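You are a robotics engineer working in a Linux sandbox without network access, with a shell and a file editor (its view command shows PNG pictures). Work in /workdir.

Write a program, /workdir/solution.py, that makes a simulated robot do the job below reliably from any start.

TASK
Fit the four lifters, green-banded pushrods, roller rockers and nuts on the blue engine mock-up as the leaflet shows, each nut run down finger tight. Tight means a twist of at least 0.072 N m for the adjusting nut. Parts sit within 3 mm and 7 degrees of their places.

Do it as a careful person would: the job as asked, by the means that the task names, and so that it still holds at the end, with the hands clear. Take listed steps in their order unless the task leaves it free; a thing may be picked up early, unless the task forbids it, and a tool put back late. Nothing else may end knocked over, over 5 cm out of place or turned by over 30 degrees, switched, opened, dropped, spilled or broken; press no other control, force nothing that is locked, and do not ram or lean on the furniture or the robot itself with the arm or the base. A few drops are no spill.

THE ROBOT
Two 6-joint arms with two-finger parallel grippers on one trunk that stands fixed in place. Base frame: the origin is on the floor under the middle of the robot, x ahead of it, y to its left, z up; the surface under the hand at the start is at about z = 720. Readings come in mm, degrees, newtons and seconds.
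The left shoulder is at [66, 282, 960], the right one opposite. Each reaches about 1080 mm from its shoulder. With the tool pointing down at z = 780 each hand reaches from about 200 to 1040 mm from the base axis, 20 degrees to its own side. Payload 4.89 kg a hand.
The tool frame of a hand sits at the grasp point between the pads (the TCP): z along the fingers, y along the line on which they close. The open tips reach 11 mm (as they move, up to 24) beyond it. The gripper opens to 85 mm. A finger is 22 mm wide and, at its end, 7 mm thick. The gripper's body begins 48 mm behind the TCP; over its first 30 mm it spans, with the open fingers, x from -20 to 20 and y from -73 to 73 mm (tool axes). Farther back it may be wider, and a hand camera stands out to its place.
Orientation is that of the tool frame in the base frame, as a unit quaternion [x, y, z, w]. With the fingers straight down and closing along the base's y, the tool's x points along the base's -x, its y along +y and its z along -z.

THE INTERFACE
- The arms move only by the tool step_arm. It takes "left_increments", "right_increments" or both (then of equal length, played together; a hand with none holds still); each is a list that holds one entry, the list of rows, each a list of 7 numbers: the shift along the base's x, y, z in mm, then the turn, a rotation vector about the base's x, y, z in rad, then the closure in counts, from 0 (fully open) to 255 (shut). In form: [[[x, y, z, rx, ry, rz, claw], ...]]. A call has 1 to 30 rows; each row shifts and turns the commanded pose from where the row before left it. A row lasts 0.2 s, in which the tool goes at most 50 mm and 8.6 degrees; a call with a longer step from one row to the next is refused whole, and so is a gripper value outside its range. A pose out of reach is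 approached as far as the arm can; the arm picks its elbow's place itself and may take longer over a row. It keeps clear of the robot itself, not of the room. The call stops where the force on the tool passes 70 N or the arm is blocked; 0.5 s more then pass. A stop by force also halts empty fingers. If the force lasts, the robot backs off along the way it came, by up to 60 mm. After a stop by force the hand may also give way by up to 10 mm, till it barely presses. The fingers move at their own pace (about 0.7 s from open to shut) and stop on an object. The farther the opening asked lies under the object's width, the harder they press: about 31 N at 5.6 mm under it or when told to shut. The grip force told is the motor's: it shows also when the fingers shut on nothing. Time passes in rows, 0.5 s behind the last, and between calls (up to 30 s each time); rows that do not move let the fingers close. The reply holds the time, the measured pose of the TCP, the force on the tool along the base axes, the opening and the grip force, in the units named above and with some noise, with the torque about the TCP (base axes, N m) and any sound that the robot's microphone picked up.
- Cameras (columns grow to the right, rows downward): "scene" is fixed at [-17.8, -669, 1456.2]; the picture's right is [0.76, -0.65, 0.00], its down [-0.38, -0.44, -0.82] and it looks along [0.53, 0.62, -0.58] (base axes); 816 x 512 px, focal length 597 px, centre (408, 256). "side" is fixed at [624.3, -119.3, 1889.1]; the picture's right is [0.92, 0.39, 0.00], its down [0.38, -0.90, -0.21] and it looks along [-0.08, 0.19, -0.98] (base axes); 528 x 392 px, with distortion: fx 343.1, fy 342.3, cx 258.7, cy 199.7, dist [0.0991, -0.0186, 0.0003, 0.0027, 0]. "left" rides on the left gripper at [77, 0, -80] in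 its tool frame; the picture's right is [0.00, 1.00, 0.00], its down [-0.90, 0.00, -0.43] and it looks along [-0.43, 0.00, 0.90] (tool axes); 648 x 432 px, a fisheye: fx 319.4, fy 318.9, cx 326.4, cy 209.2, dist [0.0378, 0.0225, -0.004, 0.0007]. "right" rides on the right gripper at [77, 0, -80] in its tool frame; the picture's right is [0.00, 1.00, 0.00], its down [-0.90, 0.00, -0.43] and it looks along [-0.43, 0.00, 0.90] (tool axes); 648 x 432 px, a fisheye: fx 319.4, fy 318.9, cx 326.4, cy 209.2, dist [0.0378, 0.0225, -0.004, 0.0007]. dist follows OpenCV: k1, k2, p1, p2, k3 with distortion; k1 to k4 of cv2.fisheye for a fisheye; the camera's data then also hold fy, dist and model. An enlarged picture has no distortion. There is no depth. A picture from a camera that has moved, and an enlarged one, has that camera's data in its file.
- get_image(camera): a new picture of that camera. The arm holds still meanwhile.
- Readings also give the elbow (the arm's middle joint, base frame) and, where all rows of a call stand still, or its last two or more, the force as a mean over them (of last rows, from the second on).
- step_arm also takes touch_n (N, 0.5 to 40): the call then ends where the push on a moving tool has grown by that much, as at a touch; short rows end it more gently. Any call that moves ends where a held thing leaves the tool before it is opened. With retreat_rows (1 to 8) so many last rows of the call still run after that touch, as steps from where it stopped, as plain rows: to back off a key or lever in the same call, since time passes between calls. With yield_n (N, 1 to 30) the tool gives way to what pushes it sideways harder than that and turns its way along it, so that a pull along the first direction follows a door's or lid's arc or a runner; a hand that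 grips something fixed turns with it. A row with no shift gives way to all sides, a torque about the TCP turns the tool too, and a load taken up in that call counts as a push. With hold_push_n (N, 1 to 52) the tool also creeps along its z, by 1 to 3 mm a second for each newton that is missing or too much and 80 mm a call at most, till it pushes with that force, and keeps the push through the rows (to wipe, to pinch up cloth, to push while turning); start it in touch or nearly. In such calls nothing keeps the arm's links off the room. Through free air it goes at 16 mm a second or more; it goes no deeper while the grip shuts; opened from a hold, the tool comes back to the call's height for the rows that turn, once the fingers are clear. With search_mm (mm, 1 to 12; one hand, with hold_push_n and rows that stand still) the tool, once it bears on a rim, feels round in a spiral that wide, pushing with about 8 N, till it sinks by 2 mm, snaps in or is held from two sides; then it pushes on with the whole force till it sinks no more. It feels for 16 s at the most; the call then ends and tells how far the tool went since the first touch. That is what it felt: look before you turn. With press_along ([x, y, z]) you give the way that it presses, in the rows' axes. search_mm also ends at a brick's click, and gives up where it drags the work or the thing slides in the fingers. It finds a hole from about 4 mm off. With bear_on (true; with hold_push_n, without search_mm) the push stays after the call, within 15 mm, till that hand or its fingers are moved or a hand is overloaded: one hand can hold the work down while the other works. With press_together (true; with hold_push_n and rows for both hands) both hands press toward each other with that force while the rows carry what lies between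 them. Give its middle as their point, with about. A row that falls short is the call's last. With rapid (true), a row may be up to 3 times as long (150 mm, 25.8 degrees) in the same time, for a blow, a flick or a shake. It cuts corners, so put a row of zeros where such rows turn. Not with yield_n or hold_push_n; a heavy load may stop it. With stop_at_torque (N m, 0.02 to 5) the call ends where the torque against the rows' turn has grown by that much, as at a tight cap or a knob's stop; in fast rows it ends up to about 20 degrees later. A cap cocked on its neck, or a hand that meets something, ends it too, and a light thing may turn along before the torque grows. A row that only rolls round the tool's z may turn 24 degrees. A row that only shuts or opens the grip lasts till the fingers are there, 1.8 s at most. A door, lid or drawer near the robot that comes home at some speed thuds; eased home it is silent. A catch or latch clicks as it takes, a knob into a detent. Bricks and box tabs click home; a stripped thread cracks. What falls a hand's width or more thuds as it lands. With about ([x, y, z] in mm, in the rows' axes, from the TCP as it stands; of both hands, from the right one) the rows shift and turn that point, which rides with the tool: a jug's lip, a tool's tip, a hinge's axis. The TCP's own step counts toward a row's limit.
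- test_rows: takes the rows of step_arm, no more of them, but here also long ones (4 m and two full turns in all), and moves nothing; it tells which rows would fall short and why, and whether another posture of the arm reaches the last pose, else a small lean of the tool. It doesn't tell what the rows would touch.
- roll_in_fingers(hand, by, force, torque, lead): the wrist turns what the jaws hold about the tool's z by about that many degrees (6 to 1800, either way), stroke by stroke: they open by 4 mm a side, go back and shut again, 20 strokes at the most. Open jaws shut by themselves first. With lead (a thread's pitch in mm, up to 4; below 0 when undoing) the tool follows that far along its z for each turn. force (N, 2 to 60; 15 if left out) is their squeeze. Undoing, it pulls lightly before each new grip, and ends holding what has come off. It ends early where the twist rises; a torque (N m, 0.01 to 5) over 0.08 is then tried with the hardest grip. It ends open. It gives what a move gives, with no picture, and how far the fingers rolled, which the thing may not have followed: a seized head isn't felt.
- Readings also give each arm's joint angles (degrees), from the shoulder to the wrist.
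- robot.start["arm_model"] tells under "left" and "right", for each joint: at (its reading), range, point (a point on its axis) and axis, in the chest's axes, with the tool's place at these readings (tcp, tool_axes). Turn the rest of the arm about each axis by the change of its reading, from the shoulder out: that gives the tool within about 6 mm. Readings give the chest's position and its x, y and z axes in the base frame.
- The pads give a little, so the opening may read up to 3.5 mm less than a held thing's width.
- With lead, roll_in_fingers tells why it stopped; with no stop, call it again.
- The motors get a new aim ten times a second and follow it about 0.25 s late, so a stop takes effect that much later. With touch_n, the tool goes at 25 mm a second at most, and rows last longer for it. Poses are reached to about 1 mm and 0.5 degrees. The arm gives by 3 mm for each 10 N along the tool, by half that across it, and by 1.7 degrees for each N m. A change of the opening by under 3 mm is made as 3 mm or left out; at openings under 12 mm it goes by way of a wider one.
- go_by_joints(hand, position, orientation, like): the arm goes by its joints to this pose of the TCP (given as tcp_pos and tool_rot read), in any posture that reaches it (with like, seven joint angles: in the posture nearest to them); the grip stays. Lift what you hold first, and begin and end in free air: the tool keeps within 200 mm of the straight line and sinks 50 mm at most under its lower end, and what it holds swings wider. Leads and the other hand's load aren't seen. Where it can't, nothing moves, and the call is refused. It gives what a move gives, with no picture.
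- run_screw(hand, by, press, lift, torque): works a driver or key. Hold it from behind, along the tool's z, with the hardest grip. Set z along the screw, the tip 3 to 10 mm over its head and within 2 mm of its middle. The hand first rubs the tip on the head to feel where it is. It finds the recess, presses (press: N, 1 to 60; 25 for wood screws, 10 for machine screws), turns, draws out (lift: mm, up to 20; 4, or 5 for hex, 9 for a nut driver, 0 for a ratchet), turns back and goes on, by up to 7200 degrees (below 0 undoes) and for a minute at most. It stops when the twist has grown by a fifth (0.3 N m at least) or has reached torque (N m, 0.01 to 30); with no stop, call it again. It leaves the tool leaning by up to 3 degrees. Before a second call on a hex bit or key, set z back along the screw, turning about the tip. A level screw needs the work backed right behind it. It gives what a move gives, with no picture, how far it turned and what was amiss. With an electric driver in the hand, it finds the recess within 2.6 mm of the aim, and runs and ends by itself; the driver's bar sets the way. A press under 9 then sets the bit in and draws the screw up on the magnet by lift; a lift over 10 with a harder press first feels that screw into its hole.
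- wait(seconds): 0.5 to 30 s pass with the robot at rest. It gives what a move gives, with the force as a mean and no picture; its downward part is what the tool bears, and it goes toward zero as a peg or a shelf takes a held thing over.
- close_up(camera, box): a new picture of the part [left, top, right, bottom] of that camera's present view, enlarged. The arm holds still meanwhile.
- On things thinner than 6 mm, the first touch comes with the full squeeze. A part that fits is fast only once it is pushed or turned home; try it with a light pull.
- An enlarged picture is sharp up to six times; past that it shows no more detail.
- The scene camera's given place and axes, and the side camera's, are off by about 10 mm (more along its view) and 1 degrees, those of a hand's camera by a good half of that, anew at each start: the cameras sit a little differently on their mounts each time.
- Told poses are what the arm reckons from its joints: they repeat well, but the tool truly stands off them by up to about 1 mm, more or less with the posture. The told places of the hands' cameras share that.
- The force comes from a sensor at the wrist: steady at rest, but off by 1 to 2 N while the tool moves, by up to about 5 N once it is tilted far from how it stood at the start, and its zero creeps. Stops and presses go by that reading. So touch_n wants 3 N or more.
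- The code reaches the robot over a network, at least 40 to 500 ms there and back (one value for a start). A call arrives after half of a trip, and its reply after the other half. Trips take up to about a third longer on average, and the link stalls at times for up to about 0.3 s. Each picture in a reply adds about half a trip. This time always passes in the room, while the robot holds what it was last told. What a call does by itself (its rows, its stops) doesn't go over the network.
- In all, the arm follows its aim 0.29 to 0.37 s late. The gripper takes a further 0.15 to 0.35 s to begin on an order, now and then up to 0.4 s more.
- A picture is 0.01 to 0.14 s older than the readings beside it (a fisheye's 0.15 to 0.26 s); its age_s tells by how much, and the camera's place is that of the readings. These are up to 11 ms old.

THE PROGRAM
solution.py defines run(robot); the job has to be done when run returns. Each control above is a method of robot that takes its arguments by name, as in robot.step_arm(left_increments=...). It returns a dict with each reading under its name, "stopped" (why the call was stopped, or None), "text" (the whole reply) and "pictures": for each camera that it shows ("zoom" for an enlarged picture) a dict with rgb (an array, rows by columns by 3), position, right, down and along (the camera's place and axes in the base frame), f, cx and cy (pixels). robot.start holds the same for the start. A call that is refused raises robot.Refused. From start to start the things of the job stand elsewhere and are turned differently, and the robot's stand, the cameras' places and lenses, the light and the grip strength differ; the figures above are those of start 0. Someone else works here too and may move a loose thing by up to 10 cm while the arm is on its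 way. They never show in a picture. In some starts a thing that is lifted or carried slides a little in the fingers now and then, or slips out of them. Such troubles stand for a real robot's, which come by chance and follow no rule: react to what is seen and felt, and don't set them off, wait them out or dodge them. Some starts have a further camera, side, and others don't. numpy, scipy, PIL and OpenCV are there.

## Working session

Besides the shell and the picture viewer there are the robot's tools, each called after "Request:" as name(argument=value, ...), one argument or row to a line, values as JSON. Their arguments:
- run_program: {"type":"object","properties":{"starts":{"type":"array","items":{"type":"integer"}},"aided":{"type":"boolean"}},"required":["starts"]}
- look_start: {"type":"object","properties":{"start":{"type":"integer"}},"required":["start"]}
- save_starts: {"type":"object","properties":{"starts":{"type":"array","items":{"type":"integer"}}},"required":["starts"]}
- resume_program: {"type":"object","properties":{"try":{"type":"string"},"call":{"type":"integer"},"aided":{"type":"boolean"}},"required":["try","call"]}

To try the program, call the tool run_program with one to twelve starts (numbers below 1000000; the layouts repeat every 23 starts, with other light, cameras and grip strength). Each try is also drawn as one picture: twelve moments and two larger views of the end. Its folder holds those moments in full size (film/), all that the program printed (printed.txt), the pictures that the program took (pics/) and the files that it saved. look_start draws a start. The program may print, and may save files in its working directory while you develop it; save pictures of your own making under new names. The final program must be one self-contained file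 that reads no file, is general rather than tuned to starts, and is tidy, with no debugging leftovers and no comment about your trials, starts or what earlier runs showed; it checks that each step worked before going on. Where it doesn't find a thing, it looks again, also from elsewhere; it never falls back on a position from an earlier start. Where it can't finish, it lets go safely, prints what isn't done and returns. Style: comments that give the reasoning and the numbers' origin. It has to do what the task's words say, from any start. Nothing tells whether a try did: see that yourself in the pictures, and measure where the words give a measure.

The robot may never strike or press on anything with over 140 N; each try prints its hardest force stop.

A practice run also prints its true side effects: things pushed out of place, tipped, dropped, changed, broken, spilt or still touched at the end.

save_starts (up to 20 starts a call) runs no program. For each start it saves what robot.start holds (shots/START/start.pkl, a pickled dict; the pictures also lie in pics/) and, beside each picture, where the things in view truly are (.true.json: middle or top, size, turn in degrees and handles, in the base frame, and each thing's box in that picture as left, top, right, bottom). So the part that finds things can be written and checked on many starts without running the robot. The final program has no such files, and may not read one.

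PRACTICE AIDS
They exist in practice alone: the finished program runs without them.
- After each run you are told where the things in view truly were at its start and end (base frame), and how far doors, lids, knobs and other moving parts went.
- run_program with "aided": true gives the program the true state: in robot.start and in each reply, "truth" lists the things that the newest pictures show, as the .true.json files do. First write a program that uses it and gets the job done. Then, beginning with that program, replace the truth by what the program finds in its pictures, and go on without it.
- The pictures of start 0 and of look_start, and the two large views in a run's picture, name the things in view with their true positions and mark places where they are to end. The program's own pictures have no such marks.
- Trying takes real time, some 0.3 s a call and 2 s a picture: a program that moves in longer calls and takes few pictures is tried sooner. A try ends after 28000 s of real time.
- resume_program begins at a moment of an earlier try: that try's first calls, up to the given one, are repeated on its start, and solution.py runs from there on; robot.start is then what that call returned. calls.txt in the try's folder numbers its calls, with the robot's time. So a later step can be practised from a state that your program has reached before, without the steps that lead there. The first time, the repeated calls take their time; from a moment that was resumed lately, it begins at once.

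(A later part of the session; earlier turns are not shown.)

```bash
        for place in grid[peaks.ravel()]:
            yield [pose(place) @ way for way in self.ways]


class Nut(Part):
    """Its z axis points out of the hexagon's end. It drops 9 mm over the stud, then turns 7 mm."""

    name, solids = "nut", [post(0, 0, 7.6, (-21, 7)), post(0, 0, 8.5, (7, 21))]
    shape = Shape(flanks(7.65, (-20, 6), 8), rim(7.4, -21, 14, -Z, True), rim(5.9, -21, 8, -Z),
                  rim(5, 20.8, 10, Z, True), hexagon(15.8, (7, 19)), rim(8, 6.9, 10, 0 * Z, True))
    seat = shift(z=279)
    way, entry = [shift(z=z) for z in (286, 286, 300, 316)], 13
    rests = [shift(z=8.5) @ turn(Y, 90)]
    grips = [Grip(round_grip(18, height, side * tilt, overlap, 6), 18,
                  abs(tilt - 50) / 40 + (side < 0) + 12 / overlap, height > 0 and tilt <= 90)
             for tilt in (0, 20, 35, 45, 55, 65, 78, 90, 110, 130, 150) for side in (1, -1)
             for height in (14, -8) for overlap in (20, 6.5, 5, 3.5)]

    def guesses(self, search):
        for floor in search.floors:
            yield from lying(search, (20.5, 8.3), floor + 8, 8)
            end = np.vstack([rim(radius, floor + 41, 12) for radius in (5, 8.3)])
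            for frame in scanned(search, end, [0], 2):
                yield [frame @ shift(z=floor + 21) @ turn(Z, yaw) for yaw in (0, 20, 40)]


LIFTER, ROCKER, NUT = Lifter(), Rocker(), Nut()
GREEN_ROD, RED_ROD = Rod("pushrod", 169, green), Rod("red-banded pushrod", 179, red)
E
cat > src/k_scene.py <<'E'


# ----------------------------------------------------------------- what is known of the bench

class Thing:
    """A board or a part, where it was last seen. A fitted part also has its station."""

    def __init__(self, kind, frame, score=1.0):
        self.kind, self.frame, self.score, self.station = kind, frame, score, None

    @property
    def middle(self):
        return carry(self.frame, self.kind.middle)

    @property
    def solids(self):
        return placed(self.frame, self.kind.solids)


@functools.cache
def skin(kind):
    return Cloud([(solid.surface(4), 0) for solid in kind.solids])


class Scene:
    """The engine and the things around it."""

    FLOORS = (0, 9, 19, 30)  # the bench, the base plate or peg board, the tray and the stand
    LIKELY = 0.36  # the least score of a part; most false fits stay under it

    def __init__(self, engine):
        self.engine, self.things = engine, []
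        self.mirages = []  # things that a closer look did not bear out

    def solids(self, but=()):
        solids = [*ENGINE, *FIXTURES, BENCH]
        # Till a board is found, all of its span is avoided up to the top of what stands on it.
        solids += [box((-150, 220), np.add(board.ys, (30, -30)), (0, top))
                   for board, top in ((STAND, 185), (PUMP_TRAY, 60)) if not self.loose(board)]
        return (placed(self.engine, solids) + TRUNK
                + [solid for thing in self.things if thing not in but for solid in thing.solids])

    def screens(self, but=()):
        """What hides things, a little shrunk so as not to hide what rests on it."""
        solids = placed(self.engine, [*ENGINE, *FIXTURES[1:5]])
        solids += [solid for thing in self.things if thing not in but for solid in thing.solids]
        return [solid.grown(-0.5) for solid in solids]

    def loose(self, kind):
        return [thing for thing in self.things if thing.kind is kind and thing.station is None]

    def open_stations(self, kind):
        return [y for y in STATIONS if not any(t.kind is kind and t.station == y for t in self.things)]

    def footing(self, thing, room):
        """How far a part would have to sink to rest on something; below 0 if it is sunk in."""
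        drops = np.arange(-8, 12, 0.5)
        free = [room.clearance(skin(thing.kind), shift(z=-drop) @ thing.frame, 2) > -0.5 for drop in drops]
        return drops[np.flatnonzero(free)[-1]] - 0.25 if any(free) else -np.inf

    def candidates(self, kind, search, groups, but=()):
        """A thing for each group of guesses that leads to a likely fit in a possible place."""
        room, found = Room(self.solids(but)), []
        for frames in groups:
            middle = carry(frames[0], kind.middle)
            if any(norm(thing.middle - middle) < 6 and thing.score > 0.6 for thing in found):
                continue
            marks = carry(frames[0], kind.shape.points[::6])
            views = [view for view in search.views if len(view.shows(marks, search.screens)) > len(marks) / 3]
            if not any(norm(view.eye - views[0].eye) > 20 for view in views):
                continue
            frame, _ = kind.fit(views, frames, search.screens)
            thing = Thing(kind, frame, kind.shape.score(views, frame, search.screens, 1.0))
            if thing.score > self.LIKELY and kind.is_tinted(views, frame, search.screens):
                if -5 < room.clearance(skin(kind), frame) < 10 or abs(self.footing(thing, room)) < 8:
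                    found.append(thing)
        return found

    def admit(self, things):
        """Takes in the likeliest of the things, as many as are missing, and none within another."""
        for thing in sorted(things, key=lambda thing: -thing.score):
            parts = [t for t in self.things if isinstance(t.kind, Part)]
            room = Room(TRUNK + [solid for part in parts for solid in part.solids])
            is_mirage = any(m.kind is thing.kind and norm(m.middle - thing.middle) < 12 for m in self.mirages)
            if (sum(part.kind is thing.kind for part in parts) < 4 and not (is_mirage and thing.score < 0.6)
                    and room.distances(thing.middle[None]).min() > 1.5
                    and room.clearance(skin(thing.kind), thing.frame) > -6):
                self.things.append(thing)

    def take_stock(self, views, xs, ys, floors):
        """Finds all loose things anew. Those known by colour come first, and then hide others."""
        self.things = [t for t in self.things if t.station is not None or isinstance(t.kind, Board)]
        for board in (STAND, PEG_BOARD, PUMP_TRAY):
            frame, score = board.locate(views, self.engine, self.screens(self.things))
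            if score > 0.25:
                self.things = [t for t in self.things if t.kind is not board] + [Thing(board, frame, score)]

        def search():
            return Search(views, self.screens(), self.engine, xs, ys, floors)

        holes = [stand.frame @ shift(*hole) for stand in self.loose(STAND) for hole in ROD_HOLES]
        self.admit([rod for kind in (GREEN_ROD, RED_ROD) for rod in
                    self.candidates(kind, search(), map(kind.in_stand, holes), self.loose(STAND))])
        for kinds in ([GREEN_ROD], [ROCKER], [LIFTER, NUT]):
            self.admit([thing for kind in kinds if len(self.loose(kind)) < len(self.open_stations(kind))
                        for thing in self.candidates(kind, search(), kind.guesses(search()))])

    def holders(self, thing):
        """The thing itself, and the stand if the thing is in one of its holes."""
        return [thing] + [stand for stand in self.loose(STAND) if abs(thing.frame[2, 2]) > 0.98
                          and Room(stand.solids).clearance(skin(thing.kind), thing.frame) < -8]

    def measure(self, thing, views):
        """Finds a part again in close pictures, wherever near it may be; tells whether it did."""
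        x, y, z = carry(inverse(self.engine), thing.middle)
        floors = self.FLOORS if z < 60 else z - np.array([8, 16, 25])
        search = Search(views, self.screens([thing]), self.engine, (x - 70, x + 70), (y - 70, y + 70), floors)
        groups = [[thing.frame], *thing.kind.guesses(search)]
        found = self.candidates(thing.kind, search, groups, self.holders(thing))
        if found:
            best = max(found, key=lambda other: other.score - norm(other.middle - thing.middle) / 300)
            thing.frame, thing.score = best.frame, best.score
        return bool(found)

    def moved_things(self, view, but=()):
        """The loose things that the picture ought to show well, and does not."""
        moved = []
        for thing in self.things:
            if thing.station is None and thing not in but:
                _, _, distance, _, shown = thing.kind.shape.compare(view, thing.frame[None], self.screens([thing]))
                if shown.sum() > 35 and np.mean(distance[shown] < 2.5) < 0.35:
                    moved.append(thing)
        return moved
E
cat > src/l_plan.py <<'E'


# ------------------------------------------------------------------------------ choosing a grip

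# Where the hand takes or leaves a part: the part's frames from there out to free air, the opening
# of the empty hand and its shift out to free air, and a mark for how tight it all is.
Berth = namedtuple("Berth", "frames gap away cost")
# A part's move by one arm; without a station it is only set down in a better place.
Move = namedtuple("Move", "arm thing grip take put station cost")


def cheapest(options):
    return min(filter(None, options), key=lambda option: option.cost, default=None)


class GripPlanner:
    """Finds how one arm can take one part and put it somewhere, while the other arm rests."""

    TIGHT, ROOMY = 1.2, 12.0  # the least clearance allowed, and that beyond which more is no gain

    def __init__(self, scene, arm, other, thing):
        self.scene, self.arm, self.thing, self.kind = scene, arm, thing, thing.kind
        self.solids = scene.solids([thing]) + arm_solids(other.side, posture(other.side, other.rest))
        self.room, self.fittings = Room(self.solids), {}

    def strain(self, grip, frame):
        """A mark for a hand that leans far, closes at a slant or is stretched out; None if it can't."""
        tool = frame @ grip.tool
        angles = posture(self.arm.side, tool, 4) if tool[2, 2] < 0.1 else None
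        if angles is not None:
            return (angle(tool[:3, 2], -Z) / 55) ** 3 + 8 * tool[2, 1] ** 2 + max(0, 50 - angles[2]) / 12
        return None

    def berth(self, grip, frames):
        """How the hand can hold the part along these frames and leave it at the first; or None."""
        strain = self.strain(grip, frames[0])
        if strain is None:
            return None

        def tightness(gap, tools):
            planner, cost = Planner(self.arm.side, self.room, gap), 0.0
            for tool in tools:
                clearance = planner.clearance(tool, self.ROOMY)
                if clearance < self.TIGHT or posture(self.arm.side, tool, 2) is None:
                    return np.inf
                cost += 8 / clearance / len(tools)
            return cost

        tool, options = frames[0] @ grip.tool, []
        gaps = [gap for gap in (min(grip.width + 13, 85), grip.width + 7) if tightness(gap, [tool]) < np.inf]
        carried = tightness(grip.width, [frame @ grip.tool for frame in frames]) if gaps else np.inf
        if carried == np.inf:
            return None
        # The open fingers can leave in any direction across the line on which they close.
        back, up = -tool[:3, 2], unit(Z - tool[2, 1] * tool[:3, 1])
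        itself = Room(placed(frames[0], self.kind.solids))
        for gap, way in itertools.product(gaps, [back, up] if angle(back, up) > 15 else [back]):
            tools = [shift(*far * way) @ tool for far in (0, 10, 25, 48)]
            spare = [itself.clearance(hand_cloud(gap, ()), tool, 8) for tool in tools]
            if min(spare) > 2:
                cost = strain + carried + tightness(gap, tools) + 8 / min(spare)
                options.append(Berth(frames, gap, 48 * way, cost) if cost < np.inf else None)
        return cheapest(options)

    def lifts(self, frame):
        """The shifts by which the part itself comes free: straight up, or else at a slant."""
        room = Room(self.scene.solids(self.scene.holders(self.thing)))
        start = min(0, room.clearance(skin(self.kind), frame))
        ways = [Z, *unit(ring(0.6, 1, 8)), *unit(ring(2, 1, 8))] if self.kind.is_steady else [Z]
        free = [[shift(*far * way) for far in (0, 12, 25, 45)] for way in ways if all(
            room.clearance(skin(self.kind), shift(*far * way) @ frame) > least
            for far, least in ((6, start - 1), (12, start - 1), (25, start - 0.5), (45, 0)))]
        return free[:1] if free and free[0][1][2, 3] == 12 else free[:3]

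    def takes(self, frame, grips):
        """The grips in reach on a part that lies so, with its frame turned to suit: best first."""
        if len(self.kind.turns) > 1 and abs(frame[2, 2]) < 0.99:
            frame = aimed(frame[:3, 3], frame[:3, 2], Z)  # so that one turn closes level
        options = [(self.strain(grip, frame @ way), grip, frame @ way) for way in self.kind.turns
                   for grip in grips if (frame @ way @ grip.tool)[2, 2] < -0.3]
        return sorted(((strain + grip.cost, grip, turned_frame) for strain, grip, turned_frame in options
                       if strain is not None), key=lambda option: option[0])

    def fitting(self, grip):
        """The berth at the first open station that has one for this grip, and that station."""
        if id(grip) not in self.fittings:
            for y in self.scene.open_stations(self.kind):
                way = [self.arm.engine @ shift(y=y) @ frame for frame in self.kind.way]
                put = cheapest(self.berth(grip, [frame @ about for frame in way])
                               for about in self.kind.turns[:24])
                self.fittings[id(grip)] = put, y
                if put:
                    break
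        return self.fittings[id(grip)]

    def direct(self, frame=None):
        """The best move straight to the engine, or None."""
        frame = self.thing.frame if frame is None else frame
        lifts, moves = self.lifts(frame), []
        for _, grip, start in self.takes(frame, [grip for grip in self.kind.grips if grip.final]):
            if id(grip) in self.fittings and not self.fitting(grip)[0]:
                continue
            take = cheapest(self.berth(grip, [step @ start for step in lift]) for lift in lifts)
            put, station = self.fitting(grip) if take else (None, None)
            if put:
                moves.append(Move(self.arm, self.thing, grip, take, put, station, grip.cost + take.cost + put.cost))
                if len(moves) == 40:
                    break
        return cheapest(moves)

    def spots(self):
        """A few roomy places to set a part down, on the bench or on one of the engine's boards."""
        points = [carry(self.scene.engine, lattice(np.arange(-120, 220, 10), np.arange(-420, 420, 10), [0]))]
        points += [carry(board.frame, lattice(np.arange(-90, 91, 10), np.arange(-30, 31, 10), board.kind.middle[2:]))
                   for board in self.scene.loose(PEG_BOARD)]
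        points += [carry(board.frame, lattice([-5], [-25, 0, 25], [30])) for board in self.scene.loose(STAND)]
        points = np.vstack(points)
        # A ball 70 mm across has to fit there, and the room at the hand's height counts as well.
        around = (points[:, None] + np.vstack([ring(36, 4, 12), ring(20, 4, 8), [4 * Z]])).reshape(-1, 3)
        points = points[self.room.distances(around).min(0).reshape(len(points), -1).min(1) > 3]
        roominess = sum(np.minimum(self.room.distances(points + z * Z).min(0) / z, 1) for z in (40, 80, 160))
        spots = []
        for point in points[np.argsort(-roominess)]:
            if len(spots) < 6 and all(norm(point - spot) > 70 for spot in spots):
                spots.append(point)
        return spots

    def relays(self):
        """Moves that set the part down on a free spot, the more useful ways to rest first."""
        lifts, takes = self.lifts(self.thing.frame), {}
        for _, grip, start in self.takes(self.thing.frame, self.kind.grips):
            take = cheapest(self.berth(grip, [step @ start for step in lift]) for lift in lifts)
            if take and (id(grip) not in takes or take.cost < takes[id(grip)][1].cost):
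                takes[id(grip)] = grip, take
        takes = sorted(takes.values(), key=lambda pair: pair[0].cost + pair[1].cost)[:30]
        spots = self.spots() if takes else []
        for rest, spot in itertools.product(self.kind.rests, spots):
            moves = []
            for yaw, about in itertools.product(range(0, 360, 30), self.kind.turns[:24:12]):
                frame = pose(spot) @ turn(Z, yaw) @ rest @ about
                if self.room.clearance(skin(self.kind), shift(z=6) @ frame) < 4:
                    continue
                puts = ((grip, take, self.berth(grip, [shift(z=z) @ frame for z in (0, 0, 15, 40)]))
                        for grip, take in takes)
                moves += [Move(self.arm, self.thing, grip, take, put, None, grip.cost + take.cost + put.cost)
                          for grip, take, put in itertools.islice((p for p in puts if p[2]), 1)]
            yield from sorted(moves, key=lambda move: move.cost)[:8]
E
cat > src/m_job.py <<'E'


# ------------------------------------------------------------------------------------- the job

DIRECTIONS = np.vstack([Z] + [unit(ring(np.tan(np.radians(lean)), 1, 12)) for lean in (12, 24, 36, 48)])
# Camera places in the engine's frame for the left hand (mirrored for the right), each with a roll.
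# Those for calibrating differ widely in roll and tilt: that tells the camera's seat from the
# engine's place. Those for the survey list the middles of the patches of bench that they picture.
ENGINE_EYES = [((-210, 0, 440), 0), ((-90, 160, 490), -60), ((30, 30, 540), -90), ((-40, 0, 540), 0),
               ((-90, -160, 490), 60), ((130, 60, 520), 90)]
BESIDE, BEYOND = [(-70, 270), (130, 270)], [(-50, 470), (130, 470)]
SURVEY_EYES = [((-170, 80, 450), 0, [(-120, 0), (-100, 220)]), ((-90, 270, 420), 0, BESIDE),
               ((30, 440, 400), -60, BESIDE + BEYOND), ((170, 290, 420), 60, BESIDE + BEYOND),
               ((170, 90, 490), 90, [(180, 0), (180, 220)])]


class Job:
    """Looks, plans and acts, one part at a time."""

    def __init__(self, robot):
        self.robot, self.scene = robot, None
        self.arms = [Arm(robot, side) for side in ("left", "right")]
        self.holding = None  # the move under way, from the grip until the release
        self.is_stale = True  # whether the bench has to be surveyed (again)
        self.failures = []  # the moves that went wrong

    def other(self, arm):
        return self.arms[arm is self.arms[0]]

    # ----- getting about

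    def planner(self, arm, load=(), but=()):
        other = self.other(arm)
        room = Room(self.scene.solids(but) + arm_solids(other.side, other.angles))
        return Planner(arm.side, room, round(arm.gap), load)

    def go(self, arm, goal, load=(), but=()):
        planner = self.planner(arm, load, but)
        way = planner.route(arm.aim, goal)
        if way is None:
            raise Trouble(f"no free way for the {arm.side} arm")
        arm.travel(planner.paced(way))

    def park(self, arm):
        if norm((arm.rest - arm.tool)[:3, 3]) > 10:
            self.go(arm, arm.rest)

    # ----- looking

    def aim_camera(self, arm, point, eyes, roll=None):
        """Takes the camera to the best place in reach among (cost, eye) pairs; tells if it did."""
        options = []
        for (cost, eye), degrees in itertools.product(eyes, range(-180, 180, 30)):
            # The point is put 8 degrees above the picture's middle, away from the fingers.
            camera = aimed(eye, point - eye, (self.scene.engine @ turn(Z, degrees))[:3, 1]) @ turn(X, -8)
            tool = camera @ inverse(HAND_CAMERA @ arm.mount)
            angles = posture(arm.side, tool, 3)
            if angles is not None:
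                effort = 0.2 * norm(angles - arm.angles) if roll is None else 0.5 * abs(degrees - roll)
                options.append((cost + effort, tool))
        if options:
            self.park(self.other(arm))
        planner = self.planner(arm)
        opened = Planner(arm.side, planner.room, 85)
        tools = (tool for _, tool in sorted(options, key=lambda option: option[0]) if opened.clearance(tool) > 25)
        for tool in itertools.islice(tools, 3):
            way = planner.route(arm.aim, tool)
            if way:
                arm.travel(planner.paced(way))
                arm.set_gap(85)
                return True
        return False

    def look_from(self, arm, eye, roll, points, width):
        """Pictures of points from about a place, all in the engine's frame; none if out of reach."""
        eye, points = carry(self.scene.engine, eye), carry(self.scene.engine, points)
        wanted, far = unit(unit(eye - points).mean(0)), norm(eye - points).mean()
        middle = eye - far * wanted
        eyes = [(3 * angle(way, wanted), middle + far * way) for way in (wanted, *DIRECTIONS)
                if angle(way, wanted) < 30]
        return [arm.picture(point, width) for point in points] if self.aim_camera(arm, middle, eyes, roll) else []

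    def look_closely(self, arm, things, width, count):
        """Pictures of things from well apart, and from where little hides them."""
        middle = np.mean([thing.middle for thing in things], 0)
        marks = np.vstack([carry(thing.frame, thing.kind.shape.points[::3]) for thing in things])
        screens, views = self.scene.screens(things), []
        covered = np.array([hidden(middle + 400 * way, marks, screens).mean() for way in DIRECTIONS])
        for _ in range(count):
            apart = [min([angle(way, view.eye - middle) for view in views] + [45]) for way in DIRECTIONS]
            eyes = [(250 * share - 2.5 * degrees + abs(angle(way, Z) - 26) + far / 5, middle + far * way)
                    for way, share, degrees in zip(DIRECTIONS, covered, apart) for far in (220, 290, 370, 460)
                    if degrees > 10 and share < covered.min() + 0.5]
            if self.aim_camera(arm, middle, eyes):
                views.append(arm.picture(middle, width))
        return views

    def find_engine(self):
        """Finds the engine roughly by its colour; then each hand measures it and its own camera."""
        cameras = self.robot.start["pictures"]
        frame, area = find_blue_engine([View(picture) for picture in cameras.values()])
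        if area < 15000:  # square mm; the block shows about three times that
            for arm in self.arms:
                arm.travel(arm.line(shift(z=max(0, arm.rest[2, 3] - arm.aim[2, 3])) @ arm.aim, 12))
                arm.travel(arm.line(arm.rest, 12))
            frame, area = find_blue_engine([View(self.robot.get_image(camera=name)["pictures"][name])
                                            for name in cameras])
        if area < 8000:
            raise Trouble("the blue engine is not to be seen")
        self.scene = Scene(frame)
        for arm in sorted(self.arms, key=lambda arm: norm((arm.rest - frame)[:3, 3])):
            sign = 1 if arm.side == "left" else -1
            views = [view for (x, y, z), roll in ENGINE_EYES
                     for view in self.look_from(arm, (x, sign * y, z), sign * roll, [(5, 0, 210)], 300)]
            sightings = [(view, engine_in(view, self.scene.engine)) for view in views]
            sightings = [pair for pair in sightings if pair[1] is not None]
            if len(sightings) >= 3:
                arm.mount, arm.engine = calibrate(sightings)
                self.scene.engine = between(self.able_arms()[0].engine, self.able_arms()[-1].engine, 0.5)
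        if not self.able_arms():
            raise Trouble("neither hand's camera could measure the engine")

    def able_arms(self):
        return [arm for arm in self.arms if arm.engine is not None]

    def survey(self, jitter=0.0):
        """Pictures the bench all round the engine; with a jitter, from other places than before."""
        views = []
        for sign, (eye, roll, patches) in itertools.product((1, -1), SURVEY_EYES):
            eye = np.multiply(eye, (1, sign, 1)) + Planner.random.normal(0, jitter, 3) * (1, 1, 0)
            for arm in self.able_arms()[::sign]:
                pictures = self.look_from(arm, eye, sign * roll, [(x, sign * y, 0) for x, y in patches], 330)
                views += pictures
                if pictures:
                    break
        self.scene.take_stock(views, (-200, 330), (-560, 560), Scene.FLOORS)
        self.is_stale = False

    def engine_seen(self, arm, view, screens):
        """The engine's frame as this very picture shows it, free of the arm's error in this posture."""
        frame, score = ENGINE_SHAPE.fit([view], arm.engine, screens, 2, (1, 1, 0, 0, 0, 0), view.frame[:3, :3])
        return frame if score > 0.25 and norm((frame - arm.engine)[:3, 3]) < 3 else arm.engine

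    # ----- deciding

    def grip_planner(self, arm, thing):
        return GripPlanner(self.scene, arm, self.other(arm), thing)

    def setbacks(self, thing):
        """How often a move of this part, from about where it is, has gone wrong."""
        return sum(move.thing.kind is thing.kind and norm((move.take.frames[0] - thing.frame)[:3, 3]) < 20
                   for move in self.failures)

    def choose(self, things, arms):
        """The best move for one of the parts: to the engine, else to a spot from which it can go there."""
        planners = [self.grip_planner(arm, thing) for thing in sorted(things, key=self.setbacks) for arm in arms]
        moves = [planner.direct() for planner in planners]
        move = cheapest(move._replace(cost=move.cost + 5 * self.setbacks(move.thing)) for move in moves if move)
        if move:
            return move
        stopgaps = []
        for planner in planners:
            onward = [self.grip_planner(arm, planner.thing) for arm in self.able_arms()]
            for move in itertools.islice(planner.relays(), 40):
                if any(next_planner.direct(move.put.frames[0]) for next_planner in onward):
                    return move
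                stopgaps.append(move)
        return cheapest(stopgaps)

    # ----- handling a part

    def take(self, move):
        """Grips the part and lifts it clear."""
        arm, thing, berth = move.arm, move.thing, move.take
        arm.set_gap(berth.gap)
        self.go(arm, shift(*berth.away) @ berth.frames[0] @ move.grip.tool)
        # Someone may have moved things meanwhile; this last look also takes out the arm's error.
        view, screens = arm.picture(carry(berth.frames[0] @ move.grip.tool, 18 * Z), 170), self.scene.screens([thing])
        frame, score = thing.kind.shape.fit([view], thing.frame, screens, 3, (1, 1, 0, 0, 0, 0), view.frame[:3, :3])
        error = (frame - thing.frame)[:3, 3]
        if score < 0.2 or norm(error) > 3.5:
            if thing.kind.shape.compare(view, thing.frame[None], screens)[-1].mean() > 0.25:
                raise Trouble(f"the {thing.kind.name} is no longer where it was seen")
            error = 0 * error
        tools = [shift(*error[:2], max(error[2], -0.5)) @ frame @ move.grip.tool for frame in berth.frames]
        if arm.feel(shift(*berth.away / 8) @ tools[0]):
            raise Trouble(f"the fingers met something on the way to the {thing.kind.name}")
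        if arm.feel(tools[0]):
            arm.slide(shift(*berth.away / 40) @ arm.aim)
        arm.set_gap(0)
        if abs(arm.gap - move.grip.width + 1) > 3.5:  # the pads give, so the gap reads a little small
            gap = arm.gap
            arm.set_gap(berth.gap)
            raise Trouble(f"the fingers shut to {gap:.1f} mm, which is not on the {thing.kind.name}")
        self.holding, held = move, inverse(arm.tool) @ shift(*error) @ berth.frames[0]
        arm.slide(tools[-1] @ inverse(tools[0]) @ arm.aim)
        return held

    def in_hand(self, move, held, view):
        """The part's frame in the tool's: it may have slid or swivelled between the pads."""
        arm, kind = move.arm, move.thing.kind
        if arm.gap < move.grip.width - 5:
            raise Trouble(f"the {kind.name} has slipped out of the fingers")
        # The pads centre the part and set it square to them, whatever the picture makes of that.
        def squared(frame):
            nominal = inverse(move.grip.tool)
            axis = int(abs(nominal[1, 2]) < 0.5) + 1
            was, now = (np.degrees(np.arctan2(f[0, axis], f[2, axis])) for f in (nominal, frame))
            return pose((frame[0, 3], nominal[1, 3], frame[2, 3]), (turn(Y, now - was) @ nominal)[:3, :3])

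        held, pads = squared(held), shift(z=fingertip(move.grip.width) - 6)
        guesses = [arm.tool @ shift(z=-0.0) @ pads @ shift(x, 0, z) @ turn(Y, swivel) @ inverse(pads) @ held @ about
                   for x, z, swivel in lattice([0, -4, 4], [0, -4, 4], [0, -8, 8]) for about in kind.turns[:3:2]]
        frame, score = kind.shape.fit([view], guesses, (), 3, (1, 1, 1, 0.01, 1, 0.01), arm.tool[:3, :3])
        return squared(inverse(arm.tool) @ frame) if score > 0.35 else held

    def leave(self, move):
        """Lets go and draws the hand back."""
        move.arm.set_gap(move.put.gap)
        self.holding = None
        move.arm.slide(shift(*move.put.away) @ move.arm.aim)

    def bring(self, move, held):
        """Carries the part to where its way in begins; gives its frame in the hand and a picture."""
        arm, kind = move.arm, move.thing.kind
        self.go(arm, move.put.frames[-1] @ move.grip.tool, placed(held, kind.solids), [move.thing])
        view = arm.picture(carry(arm.tool, 25 * Z), 130)
        return self.in_hand(move, held, view), view

    def set_down(self, move, held):
        held, _ = self.bring(move, held)
        tool = move.put.frames[0] @ inverse(held)
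        move.arm.slide(shift(z=15) @ tool)
        if move.arm.feel(shift(z=-4) @ tool):
            move.arm.slide(shift(z=0.5) @ move.arm.aim)
        move.thing.frame = move.arm.tool @ held
        self.leave(move)

    def insert(self, move, held):
        """Lowers the part into its place by feel, and lets go only once it is down."""
        arm, thing, kind = move.arm, move.thing, move.thing.kind
        for _ in range(4):
            held, view = self.bring(move, held)
            screens = self.scene.screens([thing]) + placed(arm.tool @ held, kind.solids)
            error = self.engine_seen(arm, view, screens) @ inverse(arm.engine)
            release, down, *_, above = [error @ frame @ inverse(held) for frame in move.put.frames]
            arm.slide(above)
            arm.trim(shift(z=kind.entry) @ down)
            trim = shift(*(arm.aim - arm.tool)[:2, 3])
            arm.feel(trim @ shift(z=-2) @ down)
            if 3 < (arm.tool - down)[2, 3] and kind is not GREEN_ROD and arm.gap > move.grip.width - 5:
                arm.search_down(5)
            if (arm.tool - down)[2, 3] < 3 and arm.gap > move.grip.width - 5:
                if kind is GREEN_ROD:
                    arm.travel(arm.line(shift(z=0.5) @ release @ inverse(down) @ arm.aim, 4))
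                self.leave(move)
                thing.frame, thing.station = self.scene.engine @ shift(y=move.station) @ kind.seat, move.station
                return
            arm.slide(shift(z=(above - arm.aim)[2, 3]) @ arm.aim)
        raise Trouble(f"the {kind.name} did not go down into its place")

    def tighten(self, arm, nut):
        """Runs a nut down from straight above until the twist rises."""
        top, planner = arm.engine @ shift(y=nut.station) @ NUT.way[0], self.planner(arm, but=[nut])
        nut.frame = top
        # The tips end 2 mm up the hexagon, and so stay 4 mm above the rocker at the end.
        tools = [top @ turn(Z, yaw) @ DOWN @ shift(z=-9 - fingertip(17)) for yaw in range(0, 360, 30)]
        tools = [tool for tool in tools if all(planner.clearance(tool @ turn(Z, d), 5) > 2 for d in (-70, 0, 70))]
        if not tools:
            raise Trouble("the nut is out of reach from above")
        tool = min(tools, key=lambda tool: abs(posture(arm.side, tool)[5]))
        self.go(arm, shift(z=30) @ tool)
        arm.set_gap(27)
        error = self.engine_seen(arm, arm.picture(top[:3, 3], 170), self.scene.screens()) @ inverse(arm.engine)
        arm.trim(shift(z=16) @ error @ tool)
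        if arm.feel(shift(z=-16) @ arm.aim):
            raise Trouble("the fingers met something beside the nut")
        for _ in range(6):
            stopped = arm.roll(by=1800, force=15, torque=0.12, lead=1.06)
            if stopped:
                break
        arm.slide(shift(z=40) @ arm.aim)
        nut.frame = self.scene.engine @ shift(y=nut.station) @ NUT.seat
        if not stopped or "twist" not in stopped:
            raise Trouble(f"the nut did not come tight: {stopped}")

    # ----- the steps of the leaflet

    def advance(self, kind):
        """Fits one more part of a kind, or at least sets one down within better reach."""
        if self.is_stale or not self.scene.loose(kind):
            self.survey(0 if self.is_stale else 40)
        move = self.choose(self.scene.loose(kind), self.able_arms())
        if not move:
            raise Trouble(f"no {kind.name} is to be seen where a hand can take it")
        arm, thing = move.arm, move.thing
        views = self.look_closely(arm, [thing], 230 if kind is GREEN_ROD else 150, 3)
        if not self.scene.measure(thing, views):
            self.scene.mirages.append(thing)
            raise Trouble(f"no {kind.name} is where one was seen")
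        moved = self.scene.moved_things(arm.picture(thing.middle, 450), [thing])
        if moved:
            print("moved?", [t.kind.name for t in moved])
        move = self.choose([thing], [arm])
        if not move:
            return
        try:
            held = self.take(move)
            if move.station is None:
                self.set_down(move, held)
                return
            self.insert(move, held)
        except Trouble:
            self.failures.append(move)
            raise
        if kind is NUT:
            self.tighten(arm, thing)

    def recover(self):
        self.is_stale = True
        if self.holding:
            self.holding.arm.set_gap(self.holding.put.gap)
            self.holding = None

    def assemble(self):
        self.find_engine()
        for kind in (LIFTER, GREEN_ROD, ROCKER, NUT):
            for _ in range(12):
                if self.scene.open_stations(kind):
                    try:
                        self.advance(kind)
                    except Trouble as trouble:
                        print(f"Trying again, as {trouble}.")
                        self.recover()
            if self.scene.open_stations(kind):
                raise Trouble(f"not every {kind.name} could be fitted")


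def run(robot):
    job = Job(robot)
    try:
        job.assemble()
    except Trouble as trouble:
        print(f"Not done: {trouble}.")
    for arm in job.arms:
        job.park(arm)
E
cat > dev/e9.py <<'E'

import pickle,time
np.set_printoptions(precision=1,suppress=True,linewidth=170)
def six(F): return np.r_[F[:3,3],np.degrees(Rotation.from_matrix(F[:3,:3]).as_rotvec())]
def vd(v): return dict(v.__dict__,fingers=[f.__dict__ for f in v.fingers],cache={})
def run(robot):
    j=Job(robot);S=[];pic=Arm.picture;tag=['engine'];T={}
    def picture(self,p,w):
        v=pic(self,p,w);S.append((tag[0],self.side,v,p));return v
    Arm.picture=picture
    j.find_engine();tag[0]='survey'
    Scene.take_stock=lambda *a:0
    j.survey()
    pickle.dump(dict(E=j.scene.engine,truth=robot.start['truth'],end=j.arms[1].reply['truth'],engines={a.side:a.engine for a in j.arms},mounts={a.side:a.mount for a in j.arms},views=[(t,s,vd(v),p) for t,s,v,p in S]),open('survey.pkl','wb'))
    print(*[six(a.engine)[[0,1,2,5]].round(2).tolist() for a in j.able_arms()],len(S),max(a.reply['clock'] for a in j.arms))
E
cat src/*.py dev/e9.py > solution.py && python -c "
import solution as s; print(len(s.LIFTER.grips),len(s.ROCKER.grips),len(s.NUT.grips))"
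```

```text
234 240 176
```

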